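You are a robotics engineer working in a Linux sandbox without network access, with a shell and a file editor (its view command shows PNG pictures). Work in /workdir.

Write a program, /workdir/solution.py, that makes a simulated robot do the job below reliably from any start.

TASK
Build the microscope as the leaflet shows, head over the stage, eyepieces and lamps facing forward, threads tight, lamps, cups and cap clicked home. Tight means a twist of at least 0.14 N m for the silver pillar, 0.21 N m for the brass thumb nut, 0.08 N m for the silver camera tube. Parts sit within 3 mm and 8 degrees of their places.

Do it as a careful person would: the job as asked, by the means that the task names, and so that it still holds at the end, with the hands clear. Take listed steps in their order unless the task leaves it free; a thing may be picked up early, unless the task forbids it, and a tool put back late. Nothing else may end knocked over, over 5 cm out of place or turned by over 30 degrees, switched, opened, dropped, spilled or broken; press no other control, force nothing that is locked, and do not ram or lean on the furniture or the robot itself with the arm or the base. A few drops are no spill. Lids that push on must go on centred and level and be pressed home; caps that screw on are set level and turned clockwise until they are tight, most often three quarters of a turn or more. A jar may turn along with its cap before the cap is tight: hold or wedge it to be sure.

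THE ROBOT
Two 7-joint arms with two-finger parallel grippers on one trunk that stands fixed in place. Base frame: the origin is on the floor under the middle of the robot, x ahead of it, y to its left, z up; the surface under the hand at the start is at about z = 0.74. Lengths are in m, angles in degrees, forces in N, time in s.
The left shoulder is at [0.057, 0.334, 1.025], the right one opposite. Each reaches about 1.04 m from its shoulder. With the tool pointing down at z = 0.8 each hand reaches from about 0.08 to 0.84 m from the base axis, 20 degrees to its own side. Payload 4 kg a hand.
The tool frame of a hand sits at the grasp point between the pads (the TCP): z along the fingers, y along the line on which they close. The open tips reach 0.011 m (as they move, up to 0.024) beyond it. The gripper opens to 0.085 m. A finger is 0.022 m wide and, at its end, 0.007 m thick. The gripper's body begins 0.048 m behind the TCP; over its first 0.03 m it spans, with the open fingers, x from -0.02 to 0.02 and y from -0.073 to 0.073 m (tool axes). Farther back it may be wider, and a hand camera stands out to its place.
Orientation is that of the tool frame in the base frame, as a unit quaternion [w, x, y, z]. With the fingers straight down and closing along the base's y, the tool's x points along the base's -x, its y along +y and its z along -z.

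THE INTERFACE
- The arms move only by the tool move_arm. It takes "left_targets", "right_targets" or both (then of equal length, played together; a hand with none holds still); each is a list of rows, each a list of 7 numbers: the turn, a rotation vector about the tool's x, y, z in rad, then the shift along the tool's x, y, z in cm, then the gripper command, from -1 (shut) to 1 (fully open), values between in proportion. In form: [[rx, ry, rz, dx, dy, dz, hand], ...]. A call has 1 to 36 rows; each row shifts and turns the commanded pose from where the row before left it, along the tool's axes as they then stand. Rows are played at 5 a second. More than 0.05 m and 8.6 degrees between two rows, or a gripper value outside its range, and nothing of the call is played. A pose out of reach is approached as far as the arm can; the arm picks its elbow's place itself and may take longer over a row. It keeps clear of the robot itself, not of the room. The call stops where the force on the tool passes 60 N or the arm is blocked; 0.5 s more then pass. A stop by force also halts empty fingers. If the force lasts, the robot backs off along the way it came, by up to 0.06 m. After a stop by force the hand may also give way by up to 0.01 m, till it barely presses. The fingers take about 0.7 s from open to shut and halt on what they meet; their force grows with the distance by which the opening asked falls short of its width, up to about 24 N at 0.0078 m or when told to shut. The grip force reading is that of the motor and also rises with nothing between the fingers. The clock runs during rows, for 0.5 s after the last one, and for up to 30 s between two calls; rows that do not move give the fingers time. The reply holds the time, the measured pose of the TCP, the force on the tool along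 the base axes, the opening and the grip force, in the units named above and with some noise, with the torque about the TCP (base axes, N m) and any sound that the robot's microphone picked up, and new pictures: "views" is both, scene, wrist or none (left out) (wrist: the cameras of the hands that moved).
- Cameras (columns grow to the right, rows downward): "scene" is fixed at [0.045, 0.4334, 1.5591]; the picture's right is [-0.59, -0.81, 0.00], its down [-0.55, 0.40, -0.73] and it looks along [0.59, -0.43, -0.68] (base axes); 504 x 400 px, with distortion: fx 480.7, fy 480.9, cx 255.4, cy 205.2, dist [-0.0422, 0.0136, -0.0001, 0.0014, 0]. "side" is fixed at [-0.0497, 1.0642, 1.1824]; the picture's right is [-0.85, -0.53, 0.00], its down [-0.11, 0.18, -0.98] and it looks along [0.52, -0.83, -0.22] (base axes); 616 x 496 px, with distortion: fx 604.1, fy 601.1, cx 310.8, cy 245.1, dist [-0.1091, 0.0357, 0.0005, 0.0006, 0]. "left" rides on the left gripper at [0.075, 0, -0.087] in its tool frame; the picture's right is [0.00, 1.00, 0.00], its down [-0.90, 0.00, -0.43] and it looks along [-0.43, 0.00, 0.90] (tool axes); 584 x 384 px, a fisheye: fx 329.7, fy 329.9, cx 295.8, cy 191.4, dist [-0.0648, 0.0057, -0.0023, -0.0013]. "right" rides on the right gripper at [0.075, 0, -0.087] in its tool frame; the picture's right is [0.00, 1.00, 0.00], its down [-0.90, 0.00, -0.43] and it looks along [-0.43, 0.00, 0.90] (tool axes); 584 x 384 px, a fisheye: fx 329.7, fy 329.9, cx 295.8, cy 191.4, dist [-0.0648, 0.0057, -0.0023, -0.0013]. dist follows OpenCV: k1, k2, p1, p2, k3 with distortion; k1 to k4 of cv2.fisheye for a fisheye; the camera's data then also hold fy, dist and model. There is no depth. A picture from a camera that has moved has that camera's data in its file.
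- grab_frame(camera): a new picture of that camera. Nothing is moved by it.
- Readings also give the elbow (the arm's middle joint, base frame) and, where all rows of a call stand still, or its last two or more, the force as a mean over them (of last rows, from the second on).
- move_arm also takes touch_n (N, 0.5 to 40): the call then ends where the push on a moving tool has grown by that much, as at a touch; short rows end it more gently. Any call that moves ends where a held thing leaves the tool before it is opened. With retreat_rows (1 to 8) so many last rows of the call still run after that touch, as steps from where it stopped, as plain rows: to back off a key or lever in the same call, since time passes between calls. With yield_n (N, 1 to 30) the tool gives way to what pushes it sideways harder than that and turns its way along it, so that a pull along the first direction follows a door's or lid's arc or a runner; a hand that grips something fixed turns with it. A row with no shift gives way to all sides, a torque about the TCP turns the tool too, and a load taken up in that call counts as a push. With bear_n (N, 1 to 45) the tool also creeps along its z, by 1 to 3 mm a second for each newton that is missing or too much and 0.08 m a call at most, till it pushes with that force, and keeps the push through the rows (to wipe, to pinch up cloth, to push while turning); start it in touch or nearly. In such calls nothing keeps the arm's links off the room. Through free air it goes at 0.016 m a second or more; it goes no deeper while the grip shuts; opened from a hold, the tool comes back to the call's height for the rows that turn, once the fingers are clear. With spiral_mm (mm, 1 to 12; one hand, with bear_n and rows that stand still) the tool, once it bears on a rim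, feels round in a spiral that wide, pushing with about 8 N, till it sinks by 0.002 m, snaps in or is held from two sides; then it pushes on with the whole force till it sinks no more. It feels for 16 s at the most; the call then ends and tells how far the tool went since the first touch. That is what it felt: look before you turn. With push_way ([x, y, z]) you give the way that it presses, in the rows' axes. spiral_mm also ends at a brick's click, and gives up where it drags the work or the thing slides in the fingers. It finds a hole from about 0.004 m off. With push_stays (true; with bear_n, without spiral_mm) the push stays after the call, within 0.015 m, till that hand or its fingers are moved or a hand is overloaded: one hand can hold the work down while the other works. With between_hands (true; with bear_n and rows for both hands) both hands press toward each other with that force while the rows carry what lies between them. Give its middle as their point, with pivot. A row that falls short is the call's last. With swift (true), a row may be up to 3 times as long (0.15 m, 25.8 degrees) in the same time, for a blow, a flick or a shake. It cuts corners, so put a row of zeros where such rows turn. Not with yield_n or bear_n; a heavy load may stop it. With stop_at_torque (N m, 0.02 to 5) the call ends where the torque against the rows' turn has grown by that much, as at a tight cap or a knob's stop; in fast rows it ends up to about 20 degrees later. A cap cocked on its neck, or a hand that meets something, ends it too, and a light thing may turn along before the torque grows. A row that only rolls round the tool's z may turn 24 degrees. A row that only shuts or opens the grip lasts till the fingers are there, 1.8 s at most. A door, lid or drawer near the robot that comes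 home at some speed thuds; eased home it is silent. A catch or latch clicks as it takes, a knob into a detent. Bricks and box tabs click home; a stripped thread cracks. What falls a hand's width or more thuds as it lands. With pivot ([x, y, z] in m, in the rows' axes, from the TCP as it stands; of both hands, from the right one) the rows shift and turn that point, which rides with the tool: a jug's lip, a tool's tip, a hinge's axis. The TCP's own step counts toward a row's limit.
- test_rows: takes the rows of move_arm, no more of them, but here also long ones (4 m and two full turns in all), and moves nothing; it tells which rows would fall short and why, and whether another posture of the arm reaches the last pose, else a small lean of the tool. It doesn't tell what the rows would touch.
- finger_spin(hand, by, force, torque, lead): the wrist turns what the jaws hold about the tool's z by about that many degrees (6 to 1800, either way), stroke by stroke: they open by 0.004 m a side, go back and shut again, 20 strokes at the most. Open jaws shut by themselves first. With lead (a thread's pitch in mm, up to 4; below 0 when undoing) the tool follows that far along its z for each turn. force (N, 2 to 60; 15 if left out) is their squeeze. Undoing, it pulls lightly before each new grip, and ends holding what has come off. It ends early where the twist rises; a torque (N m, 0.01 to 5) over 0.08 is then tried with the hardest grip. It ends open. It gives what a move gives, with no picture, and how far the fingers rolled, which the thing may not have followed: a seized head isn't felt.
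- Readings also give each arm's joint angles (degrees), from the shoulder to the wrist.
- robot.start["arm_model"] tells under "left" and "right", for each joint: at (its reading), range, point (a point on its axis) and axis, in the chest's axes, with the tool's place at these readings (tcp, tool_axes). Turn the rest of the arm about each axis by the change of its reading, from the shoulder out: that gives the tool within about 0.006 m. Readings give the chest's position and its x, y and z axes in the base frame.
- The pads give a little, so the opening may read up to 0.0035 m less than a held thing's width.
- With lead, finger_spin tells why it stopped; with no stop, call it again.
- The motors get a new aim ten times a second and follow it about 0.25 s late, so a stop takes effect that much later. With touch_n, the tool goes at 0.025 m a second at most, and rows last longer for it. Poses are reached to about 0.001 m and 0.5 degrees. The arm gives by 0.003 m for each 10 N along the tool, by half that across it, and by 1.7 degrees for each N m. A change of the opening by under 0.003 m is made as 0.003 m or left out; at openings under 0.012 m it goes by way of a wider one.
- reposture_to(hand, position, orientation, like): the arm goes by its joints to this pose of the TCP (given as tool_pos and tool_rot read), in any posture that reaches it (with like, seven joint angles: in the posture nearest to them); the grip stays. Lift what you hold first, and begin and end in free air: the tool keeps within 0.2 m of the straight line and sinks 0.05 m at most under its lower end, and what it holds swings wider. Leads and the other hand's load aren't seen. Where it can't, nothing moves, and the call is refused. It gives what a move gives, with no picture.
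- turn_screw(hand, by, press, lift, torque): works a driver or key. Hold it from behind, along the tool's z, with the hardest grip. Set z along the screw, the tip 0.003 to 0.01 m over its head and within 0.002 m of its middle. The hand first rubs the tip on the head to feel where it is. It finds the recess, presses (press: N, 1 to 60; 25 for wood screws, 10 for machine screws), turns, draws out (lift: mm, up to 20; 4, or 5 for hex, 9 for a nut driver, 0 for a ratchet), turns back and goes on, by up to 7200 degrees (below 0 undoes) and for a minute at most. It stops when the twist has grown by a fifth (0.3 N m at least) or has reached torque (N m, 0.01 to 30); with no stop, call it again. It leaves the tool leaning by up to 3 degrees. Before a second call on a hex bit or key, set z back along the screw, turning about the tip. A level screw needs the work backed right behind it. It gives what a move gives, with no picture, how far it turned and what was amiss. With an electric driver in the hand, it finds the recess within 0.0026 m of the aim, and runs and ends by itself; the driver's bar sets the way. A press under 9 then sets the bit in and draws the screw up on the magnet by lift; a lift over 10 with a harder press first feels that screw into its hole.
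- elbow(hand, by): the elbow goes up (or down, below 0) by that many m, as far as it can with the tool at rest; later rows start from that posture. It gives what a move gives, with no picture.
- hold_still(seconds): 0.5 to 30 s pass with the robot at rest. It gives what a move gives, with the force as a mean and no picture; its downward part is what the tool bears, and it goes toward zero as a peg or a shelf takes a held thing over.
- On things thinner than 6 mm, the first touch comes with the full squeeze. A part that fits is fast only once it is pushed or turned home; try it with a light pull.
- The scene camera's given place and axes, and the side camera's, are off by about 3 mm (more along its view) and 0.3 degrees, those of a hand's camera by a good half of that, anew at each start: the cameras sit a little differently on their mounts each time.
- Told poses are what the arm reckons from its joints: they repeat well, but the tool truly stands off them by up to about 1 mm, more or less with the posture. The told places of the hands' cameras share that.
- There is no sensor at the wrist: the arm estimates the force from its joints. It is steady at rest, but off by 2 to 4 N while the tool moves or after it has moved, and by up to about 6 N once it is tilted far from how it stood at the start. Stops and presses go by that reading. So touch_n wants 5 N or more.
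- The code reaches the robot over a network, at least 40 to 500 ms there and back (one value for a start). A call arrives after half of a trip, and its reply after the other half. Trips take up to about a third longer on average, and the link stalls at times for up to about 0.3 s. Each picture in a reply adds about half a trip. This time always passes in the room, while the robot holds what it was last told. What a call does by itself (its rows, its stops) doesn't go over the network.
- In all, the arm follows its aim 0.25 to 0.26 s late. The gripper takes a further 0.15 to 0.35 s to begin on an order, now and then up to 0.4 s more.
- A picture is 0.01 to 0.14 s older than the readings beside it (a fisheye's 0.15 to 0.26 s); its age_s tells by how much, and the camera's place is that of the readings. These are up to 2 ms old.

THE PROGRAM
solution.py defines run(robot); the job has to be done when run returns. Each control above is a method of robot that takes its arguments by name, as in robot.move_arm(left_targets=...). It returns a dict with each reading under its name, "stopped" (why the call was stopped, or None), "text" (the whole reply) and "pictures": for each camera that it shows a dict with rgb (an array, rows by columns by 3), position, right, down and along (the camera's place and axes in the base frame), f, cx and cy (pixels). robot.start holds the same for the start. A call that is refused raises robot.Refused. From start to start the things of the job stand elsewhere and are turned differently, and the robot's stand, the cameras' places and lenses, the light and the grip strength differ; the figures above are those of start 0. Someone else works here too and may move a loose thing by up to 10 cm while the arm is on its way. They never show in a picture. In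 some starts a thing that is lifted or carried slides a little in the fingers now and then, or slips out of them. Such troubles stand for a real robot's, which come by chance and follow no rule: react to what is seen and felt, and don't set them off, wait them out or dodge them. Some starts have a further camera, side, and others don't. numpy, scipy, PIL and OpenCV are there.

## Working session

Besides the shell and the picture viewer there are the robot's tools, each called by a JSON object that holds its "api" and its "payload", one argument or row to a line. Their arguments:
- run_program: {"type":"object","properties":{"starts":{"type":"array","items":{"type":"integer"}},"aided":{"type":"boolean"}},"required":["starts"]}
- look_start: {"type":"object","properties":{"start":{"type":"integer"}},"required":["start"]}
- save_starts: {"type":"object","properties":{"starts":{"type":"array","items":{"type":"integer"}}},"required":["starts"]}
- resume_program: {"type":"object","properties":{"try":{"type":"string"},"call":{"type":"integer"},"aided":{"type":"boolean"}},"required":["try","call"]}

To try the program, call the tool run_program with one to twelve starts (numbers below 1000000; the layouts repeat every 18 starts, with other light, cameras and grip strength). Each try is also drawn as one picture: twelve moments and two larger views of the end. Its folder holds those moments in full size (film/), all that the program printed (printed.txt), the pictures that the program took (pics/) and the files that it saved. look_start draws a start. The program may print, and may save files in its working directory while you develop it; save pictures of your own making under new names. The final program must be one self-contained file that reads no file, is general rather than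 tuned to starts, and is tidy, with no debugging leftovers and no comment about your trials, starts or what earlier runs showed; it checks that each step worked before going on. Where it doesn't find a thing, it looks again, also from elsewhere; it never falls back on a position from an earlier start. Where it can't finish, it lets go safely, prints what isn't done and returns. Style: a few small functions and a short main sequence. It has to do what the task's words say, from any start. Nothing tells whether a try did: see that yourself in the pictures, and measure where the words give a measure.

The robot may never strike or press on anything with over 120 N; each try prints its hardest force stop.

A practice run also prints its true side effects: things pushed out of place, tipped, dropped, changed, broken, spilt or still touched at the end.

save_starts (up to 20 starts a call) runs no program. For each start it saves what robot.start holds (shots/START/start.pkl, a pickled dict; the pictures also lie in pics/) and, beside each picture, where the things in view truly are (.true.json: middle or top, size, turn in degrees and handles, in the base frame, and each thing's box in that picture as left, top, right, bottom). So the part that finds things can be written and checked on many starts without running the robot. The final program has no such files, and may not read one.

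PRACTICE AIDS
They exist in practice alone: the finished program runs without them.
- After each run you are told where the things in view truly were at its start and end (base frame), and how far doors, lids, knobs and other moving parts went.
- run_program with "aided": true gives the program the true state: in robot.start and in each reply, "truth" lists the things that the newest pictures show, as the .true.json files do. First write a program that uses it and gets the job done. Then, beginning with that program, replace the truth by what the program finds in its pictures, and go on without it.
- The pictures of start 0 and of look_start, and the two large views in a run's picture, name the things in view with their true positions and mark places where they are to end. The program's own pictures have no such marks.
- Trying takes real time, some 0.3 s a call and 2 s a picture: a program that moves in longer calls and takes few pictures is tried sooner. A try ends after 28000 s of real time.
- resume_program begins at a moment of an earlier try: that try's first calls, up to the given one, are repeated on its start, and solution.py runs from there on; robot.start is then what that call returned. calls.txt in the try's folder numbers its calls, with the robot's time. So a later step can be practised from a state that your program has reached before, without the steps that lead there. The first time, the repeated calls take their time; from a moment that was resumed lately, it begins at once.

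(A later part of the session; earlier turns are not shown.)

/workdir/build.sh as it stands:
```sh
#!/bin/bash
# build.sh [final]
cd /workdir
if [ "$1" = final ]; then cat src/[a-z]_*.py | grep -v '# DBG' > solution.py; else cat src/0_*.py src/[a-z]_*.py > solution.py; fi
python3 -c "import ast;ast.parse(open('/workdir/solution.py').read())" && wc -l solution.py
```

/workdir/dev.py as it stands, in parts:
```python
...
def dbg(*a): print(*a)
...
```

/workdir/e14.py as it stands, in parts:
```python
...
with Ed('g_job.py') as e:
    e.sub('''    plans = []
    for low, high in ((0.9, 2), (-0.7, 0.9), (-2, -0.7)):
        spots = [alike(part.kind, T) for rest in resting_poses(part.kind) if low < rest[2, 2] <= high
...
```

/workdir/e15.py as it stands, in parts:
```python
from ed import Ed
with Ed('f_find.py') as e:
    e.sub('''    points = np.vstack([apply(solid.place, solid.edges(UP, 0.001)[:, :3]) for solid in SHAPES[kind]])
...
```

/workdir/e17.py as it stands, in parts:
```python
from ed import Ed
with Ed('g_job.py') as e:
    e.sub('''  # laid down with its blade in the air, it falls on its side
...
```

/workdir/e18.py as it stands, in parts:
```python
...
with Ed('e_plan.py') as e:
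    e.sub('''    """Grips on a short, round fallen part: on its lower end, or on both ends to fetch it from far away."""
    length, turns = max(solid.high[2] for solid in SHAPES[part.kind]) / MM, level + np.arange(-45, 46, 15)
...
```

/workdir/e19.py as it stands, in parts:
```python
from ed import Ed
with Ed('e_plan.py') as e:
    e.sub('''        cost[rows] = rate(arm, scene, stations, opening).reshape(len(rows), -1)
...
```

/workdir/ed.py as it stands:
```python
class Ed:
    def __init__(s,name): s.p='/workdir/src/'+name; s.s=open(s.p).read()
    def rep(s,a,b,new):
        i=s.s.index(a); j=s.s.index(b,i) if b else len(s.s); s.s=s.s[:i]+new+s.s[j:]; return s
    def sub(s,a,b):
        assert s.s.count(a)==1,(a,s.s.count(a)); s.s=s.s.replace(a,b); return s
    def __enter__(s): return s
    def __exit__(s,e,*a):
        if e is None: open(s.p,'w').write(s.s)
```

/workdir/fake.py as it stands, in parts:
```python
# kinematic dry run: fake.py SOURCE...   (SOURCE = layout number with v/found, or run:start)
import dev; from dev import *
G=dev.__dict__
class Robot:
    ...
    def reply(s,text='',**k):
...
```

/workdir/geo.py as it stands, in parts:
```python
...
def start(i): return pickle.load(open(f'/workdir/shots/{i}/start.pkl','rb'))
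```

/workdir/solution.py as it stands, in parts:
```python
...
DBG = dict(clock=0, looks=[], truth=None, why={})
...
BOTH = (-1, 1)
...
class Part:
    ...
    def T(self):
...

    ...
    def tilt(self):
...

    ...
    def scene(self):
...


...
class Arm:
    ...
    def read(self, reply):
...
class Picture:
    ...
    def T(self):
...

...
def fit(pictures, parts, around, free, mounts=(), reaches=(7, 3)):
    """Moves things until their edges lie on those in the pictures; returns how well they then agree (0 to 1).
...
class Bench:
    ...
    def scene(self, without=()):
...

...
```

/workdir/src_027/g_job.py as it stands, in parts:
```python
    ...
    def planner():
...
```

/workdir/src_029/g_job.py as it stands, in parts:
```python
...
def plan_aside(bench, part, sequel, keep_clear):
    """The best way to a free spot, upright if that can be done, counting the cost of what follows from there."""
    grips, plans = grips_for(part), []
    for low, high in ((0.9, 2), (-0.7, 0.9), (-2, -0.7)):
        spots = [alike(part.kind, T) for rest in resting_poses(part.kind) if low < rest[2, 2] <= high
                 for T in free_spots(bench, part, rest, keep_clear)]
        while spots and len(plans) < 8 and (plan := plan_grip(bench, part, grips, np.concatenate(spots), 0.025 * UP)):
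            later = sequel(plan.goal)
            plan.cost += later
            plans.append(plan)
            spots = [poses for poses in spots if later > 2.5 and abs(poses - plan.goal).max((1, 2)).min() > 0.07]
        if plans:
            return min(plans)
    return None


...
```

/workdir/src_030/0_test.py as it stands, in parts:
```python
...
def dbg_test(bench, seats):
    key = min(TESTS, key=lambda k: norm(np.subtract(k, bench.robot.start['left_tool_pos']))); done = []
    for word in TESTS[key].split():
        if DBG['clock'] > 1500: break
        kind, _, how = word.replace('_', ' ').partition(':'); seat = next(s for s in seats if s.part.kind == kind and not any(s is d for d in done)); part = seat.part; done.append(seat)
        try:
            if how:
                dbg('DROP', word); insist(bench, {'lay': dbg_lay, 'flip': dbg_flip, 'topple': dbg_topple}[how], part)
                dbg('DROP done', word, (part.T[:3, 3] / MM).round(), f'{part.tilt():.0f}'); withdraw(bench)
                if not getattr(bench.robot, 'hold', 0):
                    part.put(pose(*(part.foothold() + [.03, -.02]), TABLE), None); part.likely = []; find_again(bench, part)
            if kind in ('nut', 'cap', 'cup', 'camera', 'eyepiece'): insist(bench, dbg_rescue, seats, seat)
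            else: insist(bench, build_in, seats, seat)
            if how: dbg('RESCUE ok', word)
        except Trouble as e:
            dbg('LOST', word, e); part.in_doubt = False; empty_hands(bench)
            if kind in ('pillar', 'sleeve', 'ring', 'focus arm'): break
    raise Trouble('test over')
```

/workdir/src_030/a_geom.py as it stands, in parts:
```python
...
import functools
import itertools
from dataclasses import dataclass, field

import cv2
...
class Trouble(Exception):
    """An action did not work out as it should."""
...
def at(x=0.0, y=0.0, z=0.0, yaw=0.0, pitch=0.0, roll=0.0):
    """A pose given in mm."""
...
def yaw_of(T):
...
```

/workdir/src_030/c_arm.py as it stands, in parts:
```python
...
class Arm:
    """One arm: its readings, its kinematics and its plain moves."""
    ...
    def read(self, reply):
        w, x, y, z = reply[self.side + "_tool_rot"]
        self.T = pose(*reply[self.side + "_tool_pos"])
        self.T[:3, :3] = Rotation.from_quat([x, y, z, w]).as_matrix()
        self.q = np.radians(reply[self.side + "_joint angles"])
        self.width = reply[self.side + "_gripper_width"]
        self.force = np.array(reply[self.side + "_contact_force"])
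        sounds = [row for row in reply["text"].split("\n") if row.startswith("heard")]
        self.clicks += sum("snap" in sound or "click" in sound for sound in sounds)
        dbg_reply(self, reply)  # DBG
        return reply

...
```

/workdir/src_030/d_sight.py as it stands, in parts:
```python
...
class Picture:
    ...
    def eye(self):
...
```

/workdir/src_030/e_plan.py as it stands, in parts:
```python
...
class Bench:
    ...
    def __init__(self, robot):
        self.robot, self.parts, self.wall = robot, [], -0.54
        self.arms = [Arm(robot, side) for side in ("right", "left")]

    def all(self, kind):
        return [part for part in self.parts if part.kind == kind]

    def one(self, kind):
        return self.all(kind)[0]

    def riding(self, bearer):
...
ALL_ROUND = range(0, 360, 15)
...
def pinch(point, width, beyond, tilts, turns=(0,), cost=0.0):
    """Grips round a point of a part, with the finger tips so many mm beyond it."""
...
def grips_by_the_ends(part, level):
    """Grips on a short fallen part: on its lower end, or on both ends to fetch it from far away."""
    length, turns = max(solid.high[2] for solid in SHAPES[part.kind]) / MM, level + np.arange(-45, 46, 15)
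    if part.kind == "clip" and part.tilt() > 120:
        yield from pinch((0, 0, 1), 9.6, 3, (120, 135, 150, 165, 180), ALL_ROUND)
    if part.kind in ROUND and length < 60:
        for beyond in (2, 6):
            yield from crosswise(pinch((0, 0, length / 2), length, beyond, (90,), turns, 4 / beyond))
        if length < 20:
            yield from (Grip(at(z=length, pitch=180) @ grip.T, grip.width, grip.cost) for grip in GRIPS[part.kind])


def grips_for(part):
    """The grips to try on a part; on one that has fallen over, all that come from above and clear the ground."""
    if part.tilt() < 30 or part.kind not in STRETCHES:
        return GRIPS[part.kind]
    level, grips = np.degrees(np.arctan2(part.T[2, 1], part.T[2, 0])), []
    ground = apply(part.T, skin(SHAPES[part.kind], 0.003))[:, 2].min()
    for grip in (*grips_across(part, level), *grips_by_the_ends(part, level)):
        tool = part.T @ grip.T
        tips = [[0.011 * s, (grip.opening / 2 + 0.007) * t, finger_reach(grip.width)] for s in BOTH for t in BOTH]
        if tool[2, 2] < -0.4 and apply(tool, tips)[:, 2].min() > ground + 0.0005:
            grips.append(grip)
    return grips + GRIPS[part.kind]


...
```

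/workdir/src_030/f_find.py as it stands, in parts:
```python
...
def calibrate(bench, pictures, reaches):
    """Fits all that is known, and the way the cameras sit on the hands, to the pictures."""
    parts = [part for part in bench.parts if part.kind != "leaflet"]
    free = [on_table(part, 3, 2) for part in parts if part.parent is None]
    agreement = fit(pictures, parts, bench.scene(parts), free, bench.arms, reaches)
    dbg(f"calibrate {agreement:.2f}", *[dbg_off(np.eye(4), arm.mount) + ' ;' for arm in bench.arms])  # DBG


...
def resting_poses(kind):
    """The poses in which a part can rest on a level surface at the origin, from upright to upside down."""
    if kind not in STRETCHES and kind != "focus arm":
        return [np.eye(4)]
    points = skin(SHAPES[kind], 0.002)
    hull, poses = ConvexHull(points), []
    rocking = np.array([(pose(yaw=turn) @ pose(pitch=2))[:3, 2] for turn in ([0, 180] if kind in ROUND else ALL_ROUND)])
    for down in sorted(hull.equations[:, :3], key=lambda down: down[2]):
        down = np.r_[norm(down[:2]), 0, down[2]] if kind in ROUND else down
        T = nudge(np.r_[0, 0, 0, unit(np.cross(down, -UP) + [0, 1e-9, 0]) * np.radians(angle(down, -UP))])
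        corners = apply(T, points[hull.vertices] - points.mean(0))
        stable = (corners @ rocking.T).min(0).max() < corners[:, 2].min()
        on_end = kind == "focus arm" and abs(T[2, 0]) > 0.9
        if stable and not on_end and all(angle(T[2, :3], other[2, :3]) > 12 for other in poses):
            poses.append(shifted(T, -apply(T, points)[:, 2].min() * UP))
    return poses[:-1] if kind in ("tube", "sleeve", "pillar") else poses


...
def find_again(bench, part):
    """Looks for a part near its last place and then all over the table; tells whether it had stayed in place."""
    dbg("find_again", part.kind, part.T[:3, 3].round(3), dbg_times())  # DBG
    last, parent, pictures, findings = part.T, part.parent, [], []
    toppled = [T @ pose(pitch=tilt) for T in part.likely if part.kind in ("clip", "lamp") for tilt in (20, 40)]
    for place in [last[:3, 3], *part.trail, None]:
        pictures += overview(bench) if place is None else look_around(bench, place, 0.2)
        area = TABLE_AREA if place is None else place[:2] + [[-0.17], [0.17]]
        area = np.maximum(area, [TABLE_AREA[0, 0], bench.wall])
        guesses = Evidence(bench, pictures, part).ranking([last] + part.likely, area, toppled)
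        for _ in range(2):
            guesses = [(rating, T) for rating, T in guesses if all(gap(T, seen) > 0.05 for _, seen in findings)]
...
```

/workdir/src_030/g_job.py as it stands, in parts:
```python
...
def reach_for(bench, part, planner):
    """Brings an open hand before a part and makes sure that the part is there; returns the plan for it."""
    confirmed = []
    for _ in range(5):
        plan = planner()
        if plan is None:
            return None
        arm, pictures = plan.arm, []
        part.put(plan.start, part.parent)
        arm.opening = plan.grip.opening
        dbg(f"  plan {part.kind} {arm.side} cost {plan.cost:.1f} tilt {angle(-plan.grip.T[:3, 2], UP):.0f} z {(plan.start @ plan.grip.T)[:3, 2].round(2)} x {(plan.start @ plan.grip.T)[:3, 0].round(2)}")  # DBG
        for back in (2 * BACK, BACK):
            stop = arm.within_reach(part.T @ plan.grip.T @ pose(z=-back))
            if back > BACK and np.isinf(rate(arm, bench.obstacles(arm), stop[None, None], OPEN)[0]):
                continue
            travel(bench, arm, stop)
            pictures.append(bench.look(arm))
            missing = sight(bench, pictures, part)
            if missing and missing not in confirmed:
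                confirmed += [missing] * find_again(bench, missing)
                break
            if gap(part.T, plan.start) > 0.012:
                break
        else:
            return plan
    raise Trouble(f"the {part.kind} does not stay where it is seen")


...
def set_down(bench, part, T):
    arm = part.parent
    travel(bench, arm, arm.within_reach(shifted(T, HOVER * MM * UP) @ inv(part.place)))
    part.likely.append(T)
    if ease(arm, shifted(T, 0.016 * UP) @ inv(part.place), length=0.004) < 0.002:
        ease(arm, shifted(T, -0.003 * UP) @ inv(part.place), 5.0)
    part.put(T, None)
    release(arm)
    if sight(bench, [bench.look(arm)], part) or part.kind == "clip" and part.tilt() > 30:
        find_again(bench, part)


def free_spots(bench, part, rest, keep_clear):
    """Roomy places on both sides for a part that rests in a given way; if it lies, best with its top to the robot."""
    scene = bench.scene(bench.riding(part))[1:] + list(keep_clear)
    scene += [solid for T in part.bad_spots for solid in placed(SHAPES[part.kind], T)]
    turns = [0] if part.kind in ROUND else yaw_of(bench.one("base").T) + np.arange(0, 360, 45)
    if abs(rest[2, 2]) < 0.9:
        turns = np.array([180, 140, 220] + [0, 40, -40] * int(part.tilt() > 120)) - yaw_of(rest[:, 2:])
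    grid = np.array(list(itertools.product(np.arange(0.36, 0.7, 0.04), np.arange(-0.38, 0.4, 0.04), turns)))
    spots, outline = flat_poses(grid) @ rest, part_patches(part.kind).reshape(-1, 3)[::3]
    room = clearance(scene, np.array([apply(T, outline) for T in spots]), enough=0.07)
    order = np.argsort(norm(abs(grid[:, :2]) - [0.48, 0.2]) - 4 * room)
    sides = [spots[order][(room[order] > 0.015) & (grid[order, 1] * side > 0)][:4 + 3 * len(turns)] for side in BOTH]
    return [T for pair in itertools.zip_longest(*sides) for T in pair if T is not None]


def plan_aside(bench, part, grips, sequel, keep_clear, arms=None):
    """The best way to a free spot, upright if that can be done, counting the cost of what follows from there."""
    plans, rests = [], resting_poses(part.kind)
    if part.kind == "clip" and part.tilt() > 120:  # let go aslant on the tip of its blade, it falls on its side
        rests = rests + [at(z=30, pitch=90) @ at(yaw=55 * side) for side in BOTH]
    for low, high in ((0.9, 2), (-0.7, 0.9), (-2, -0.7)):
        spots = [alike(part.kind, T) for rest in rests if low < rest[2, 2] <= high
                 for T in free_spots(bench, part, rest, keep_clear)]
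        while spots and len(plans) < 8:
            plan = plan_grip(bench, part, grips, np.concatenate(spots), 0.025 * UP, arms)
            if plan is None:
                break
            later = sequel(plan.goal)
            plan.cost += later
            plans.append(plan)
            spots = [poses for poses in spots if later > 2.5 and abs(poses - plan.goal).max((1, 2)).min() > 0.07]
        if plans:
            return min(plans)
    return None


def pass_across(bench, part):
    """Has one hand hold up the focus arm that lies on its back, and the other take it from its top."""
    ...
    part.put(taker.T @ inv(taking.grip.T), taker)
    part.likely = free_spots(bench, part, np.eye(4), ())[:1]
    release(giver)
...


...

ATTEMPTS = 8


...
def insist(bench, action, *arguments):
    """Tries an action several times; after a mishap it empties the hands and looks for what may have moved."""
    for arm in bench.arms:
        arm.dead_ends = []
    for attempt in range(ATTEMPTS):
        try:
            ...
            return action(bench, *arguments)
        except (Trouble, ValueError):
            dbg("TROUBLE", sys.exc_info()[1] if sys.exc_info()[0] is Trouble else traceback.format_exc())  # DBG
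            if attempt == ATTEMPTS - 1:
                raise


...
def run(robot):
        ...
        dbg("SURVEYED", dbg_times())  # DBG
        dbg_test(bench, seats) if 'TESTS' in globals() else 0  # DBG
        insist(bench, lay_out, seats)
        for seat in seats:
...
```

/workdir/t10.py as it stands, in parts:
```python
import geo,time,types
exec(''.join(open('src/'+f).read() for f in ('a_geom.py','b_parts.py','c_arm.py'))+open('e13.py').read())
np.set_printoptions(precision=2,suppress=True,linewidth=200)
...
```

```bash
cd /workdir && export OMP_NUM_THREADS=1 && mv src/0_test.py v/0_test.py && cat > e20.py <<'E'
from ed import Ed
with Ed('f_find.py') as e:
    e.sub('''        on_end = kind == "focus arm" and abs(T[2, 0]) > 0.9
        if stable and not on_end and all(''','''        shaky = kind == "focus arm" and abs(T[2, 0]) > 0.9 or kind == "clip" and abs(T[2, 1]) < 0.9
        if stable and not shaky and all(''')
with Ed('e_plan.py') as e:
    e.sub('''    """Grips on a short fallen part:''','''    """Grips on a short, round fallen part:''')
    e.sub('''    if part.kind == "clip" and part.tilt() > 120:
        yield from pinch((0, 0, 1), 9.6, 3, (120, 135, 150, 165, 180), ALL_ROUND)
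''','')
    e.sub('''    level, grips = np.degrees(np.arctan2(part.T[2, 1], part.T[2, 0])), []
''','''    level, grips = np.degrees(np.arctan2(part.T[2, 1], part.T[2, 0])) * (part.tilt() < 172), []
''')
    e.sub('''        self.arms = [Arm(robot, side) for side in ("right", "left")]

''','''        self.arms = [Arm(robot, side) for side in ("right", "left")]
        self.deadline = np.inf

    def effort(self):
        """The seconds spent so far on moving and on thinking."""
        return max(arm.clock for arm in self.arms) + time.process_time()

''')
with Ed('c_arm.py') as e:
    e.sub('''        self.width = reply[self.side + "_gripper_width"]
''','''        self.width, self.clock = reply[self.side + "_gripper_width"], reply["clock"]
''')
with Ed('a_geom.py') as e:
    e.sub('''import itertools
''','''import itertools
import time
''')
with Ed('g_job.py') as e:
    e.sub('''    plans, rests = [], resting_poses(part.kind)
    if part.kind == "clip" and part.tilt() > 120:  # let go aslant on the tip of its blade, it falls on its side
        rests = rests + [at(z=30, pitch=90) @ at(yaw=55 * side) for side in BOTH]
''','''    plans = []
''')
    e.sub('for rest in rests if low','for rest in resting_poses(part.kind) if low')
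    e.sub(''' or part.kind == "clip" and part.tilt() > 30:
        find_again''',''':
        find_again''')
    e.sub('''    for _ in range(5):
        plan = planner()
''','''    for _ in range(5):
        if bench.effort() > bench.deadline:
            raise Trouble(f"the {part.kind} takes too long")
        plan = planner()
''')
    e.sub('''ATTEMPTS = 8
''','''ATTEMPTS, PATIENCE = 8, 2000  # for each step: so many tries, and so many seconds of effort
''')
    e.sub('''    for arm in bench.arms:
        arm.dead_ends = []
''','''    bench.deadline = bench.effort() + PATIENCE
    for arm in bench.arms:
        arm.dead_ends = []
''')
    e.sub('''            if attempt == ATTEMPTS - 1:''','''            if attempt == ATTEMPTS - 1 or bench.effort() > bench.deadline:''')
    e.sub('''        dbg_test(bench, seats) if 'TESTS' in globals() else 0  # DBG
''','')
    e.sub('''    """Roomy places on both sides for a part that rests in a given way; if it lies, best with its top to the robot."""''','''    """Roomy places on both sides for a part that rests in a given way; if it lies, along the robot's reach."""''')
E
python3 e20.py && ./build.sh final && awk 'length>120' solution.py; grep -n 'DBG\|dbg\|sys\.\|pickle\|traceback' solution.py; python3 -m pyflakes solution.py 2>&1 | head; python3 -c "
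import geo; print('clock' in geo.start(0))"; (timeout 150 python3 -u t43.py 0/1/clip 3/3/clip 8/4/clip 1/2/clip > v/o1.txt 2>&1 & (timeout 70 python3 -u fake.py 2; Z=-0.5 timeout 80 python3 -u t43.py 12/2/cap) > v/o2.txt 2>&1; wait); cut -c1-200 v/o1.txt v/o2.txt
```

```text
2007 solution.py
python3.13: No module named pyflakes
True
== 0 
  clip 84 at [ 773. -165.] az -19 room 13 >84 >84 ok 15s 
  clip 84 at [781. -99.] az 128 room 18 >84 >84 >84 LOST no hand can take the clip where it is
== 3 
  clip 84 at [ 770. -111.] az 141 room 18 >84 ok 6s 
  clip 84 at [ 794. -106.] az -178 room 23 >84 ok 5s
== 8 
  clip 84 at [ 707. -198.] az -99 room 24 ok 1s 
  clip 84 at [ 797. -206.] az 111 room 11 >84 >84 >84 LOST no hand can take the clip where it is
== 1 
  clip 84 at [ 797. -188.] az -107 room 15 >84 >84 >84 LOST no hand can take the clip where it is 
  clip 84 at [ 772. -173.] az 114 room 20 >84 >84 >84 LOST no hand can take the clip where it is
peak MB 535
== 2 clock 1739 calls 555 cpu 57 | : set aside tube | The microscope is built.
== 12 
  cap 180 at [ 542. -441.] az -67 room 73 >90 ok 51s
peak MB 521
```

```bash
cd /workdir && export OMP_NUM_THREADS=1 && cat > e21.py <<'E'
from ed import Ed
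with Ed('g_job.py') as e:
    e.sub('''def free_spots(bench, part, rest, keep_clear):
    """Roomy places on both sides for a part that rests in a given way; if it lies, along the robot's reach."""''','''def free_spots(bench, part, rest, keep_clear=(), heading=180):
    """Roomy places on both sides for a part that rests in a given way; if it lies, its top has about that heading."""''')
    e.sub('''np.array([180, 140, 220] + [0, 40, -40] * int(part.tilt() > 120)) - yaw_of(rest[:, 2:])''','''heading + np.array([0, -40, 40]) - yaw_of(rest[:, 2:])''')
    e.sub('''    for low, high in ((0.9, 2), (-0.7, 0.9), (-2, -0.7)):''','''    for low, high, heading in ((0.9, 2, 0), (-0.7, 0.9, 180), (-0.7, 0.9, 0), (-2, -0.7, 180)):''')
    e.sub('''for T in free_spots(bench, part, rest, keep_clear)]''','''for T in free_spots(bench, part, rest, keep_clear, heading)]''')
    e.sub('''free_spots(bench, part, np.eye(4), ())[:1]''','''free_spots(bench, part, np.eye(4))[:1]''')
E
python3 e21.py && (timeout 100 python3 -u t43.py 0/1/clip 8/4/clip 1/2/clip > v/o1.txt 2>&1 & (Z=-0.5 timeout 100 python3 -u t43.py 12/2/cap 10/3/nut) > v/o2.txt 2>&1; wait); cut -c1-200 v/o1.txt v/o2.txt
```

```text
== 0 
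  clip 84 at [ 773. -165.] az -19 room 13 >84 >84 ok 14s 
  clip 84 at [781. -99.] az 128 room 18 >84 >84 >84 LOST no hand can take the clip where it is
== 8 
  clip 84 at [ 707. -198.] az -99 room 24 ok 1s 
  clip 84 at [ 797. -206.] az 111 room 11 >84 >84 >84 LOST no hand can take the clip where it is
== 1 
  clip 84 at [ 797. -188.] az -107 room 15 >84 >84 >84 LOST no hand can take the clip where it is 
  clip 84 at [ 772. -173.] az 114 room 20 >84 >84 >84 LOST no hand can take the clip where it is
peak MB 532
== 12 
  cap 180 at [ 542. -441.] az -67 room 73 >90 ok 49s
== 10 
  nut 180 at [768. -67.] az 156 room 49 >90 ok 10s
peak MB 521
```

```bash
cd /workdir && export OMP_NUM_THREADS=1 && cat > e22.py <<'E'
from ed import Ed
with Ed('g_job.py') as e:
    e.sub('''        except (Trouble, ValueError):
''','''        except (Trouble, ValueError) as trouble:
''')
    e.sub('''bench.effort() > bench.deadline:
                raise

''','''bench.effort() > bench.deadline:
                raise
            print(f"Trying again: {trouble}.")

''')
with Ed('f_find.py') as e:
    e.sub('''    agreement = fit(pictures, parts, bench.scene(parts), free, bench.arms, reaches)
    dbg(f"calibrate {agreement:.2f}", *[''','''    fit(pictures, parts, bench.scene(parts), free, bench.arms, reaches)
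    dbg("calibrate", *[''')
    e.sub('''    last, parent, pictures, findings = part.T''','''    print(f"Looking for the {part.kind}.")
    last, parent, pictures, findings = part.T''')
E
python3 e22.py && ./build.sh final && awk 'length>120' solution.py; grep -n 'DBG\|dbg\|sys\.\|pickle\|traceback\|open(' solution.py; python3 - <<'E'
import ast,re,builtins,collections
src=open('/workdir/solution.py').read(); t=ast.parse(src)
loads=collections.Counter(n.id for n in ast.walk(t) if isinstance(n,ast.Name) and isinstance(n.ctx,ast.Load)); attrs={n.attr for n in ast.walk(t) if isinstance(n,ast.Attribute) and isinstance(n.ctx,ast.Load)}
defs={n.name for n in ast.walk(t) if isinstance(n,(ast.FunctionDef,ast.ClassDef))}|{n.id for n in ast.walk(t) if isinstance(n,ast.Name) and isinstance(n.ctx,ast.Store)}|{a.arg for n in ast.walk(t) if isinstance(n,ast.arguments) for a in n.args+[x for x in (n.vararg,n.kwarg) if x]}|{(a.asname or a.name) for n in ast.walk(t) if isinstance(n,(ast.Import,ast.ImportFrom)) for a in n.names}|{n.name for n in ast.walk(t) if isinstance(n,ast.ExceptHandler)}
print('undefined',[k for k in loads if k not in defs and not hasattr(builtins,k)])
print('unused',[d for d in defs if d and d not in loads and d not in attrs and not d.startswith('_')])
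for f in ast.walk(t):
    if isinstance(f,ast.FunctionDef):
        st={n.id for n in ast.walk(f) if isinstance(n,ast.Name) and isinstance(n.ctx,ast.Store)}; ld={n.id for n in ast.walk(f) if isinstance(n,ast.Name) and isinstance(n.ctx,ast.Load)}
        if st-ld-{'_'}: print(f.name,st-ld-{'_'})
E
cp dev.py v/dev_keep.py; sed -e "s#^exec(''.join.*#exec(open('/workdir/solution.py').read()); DBG={}#" dev.py > devf.py; sed -e 's/import dev; from dev import \*/import devf as dev; from devf import */' fake.py > fakef.py; timeout 100 python3 fakef.py 0 | cut -c1-300; rm -rf src_031; cp -r src src_031; cp solution.py v/final_031.py
```

```text
2009 solution.py
undefined []
unused ['run']
== 0 clock 1753 calls 576 cpu 38 | The microscope is built.
```

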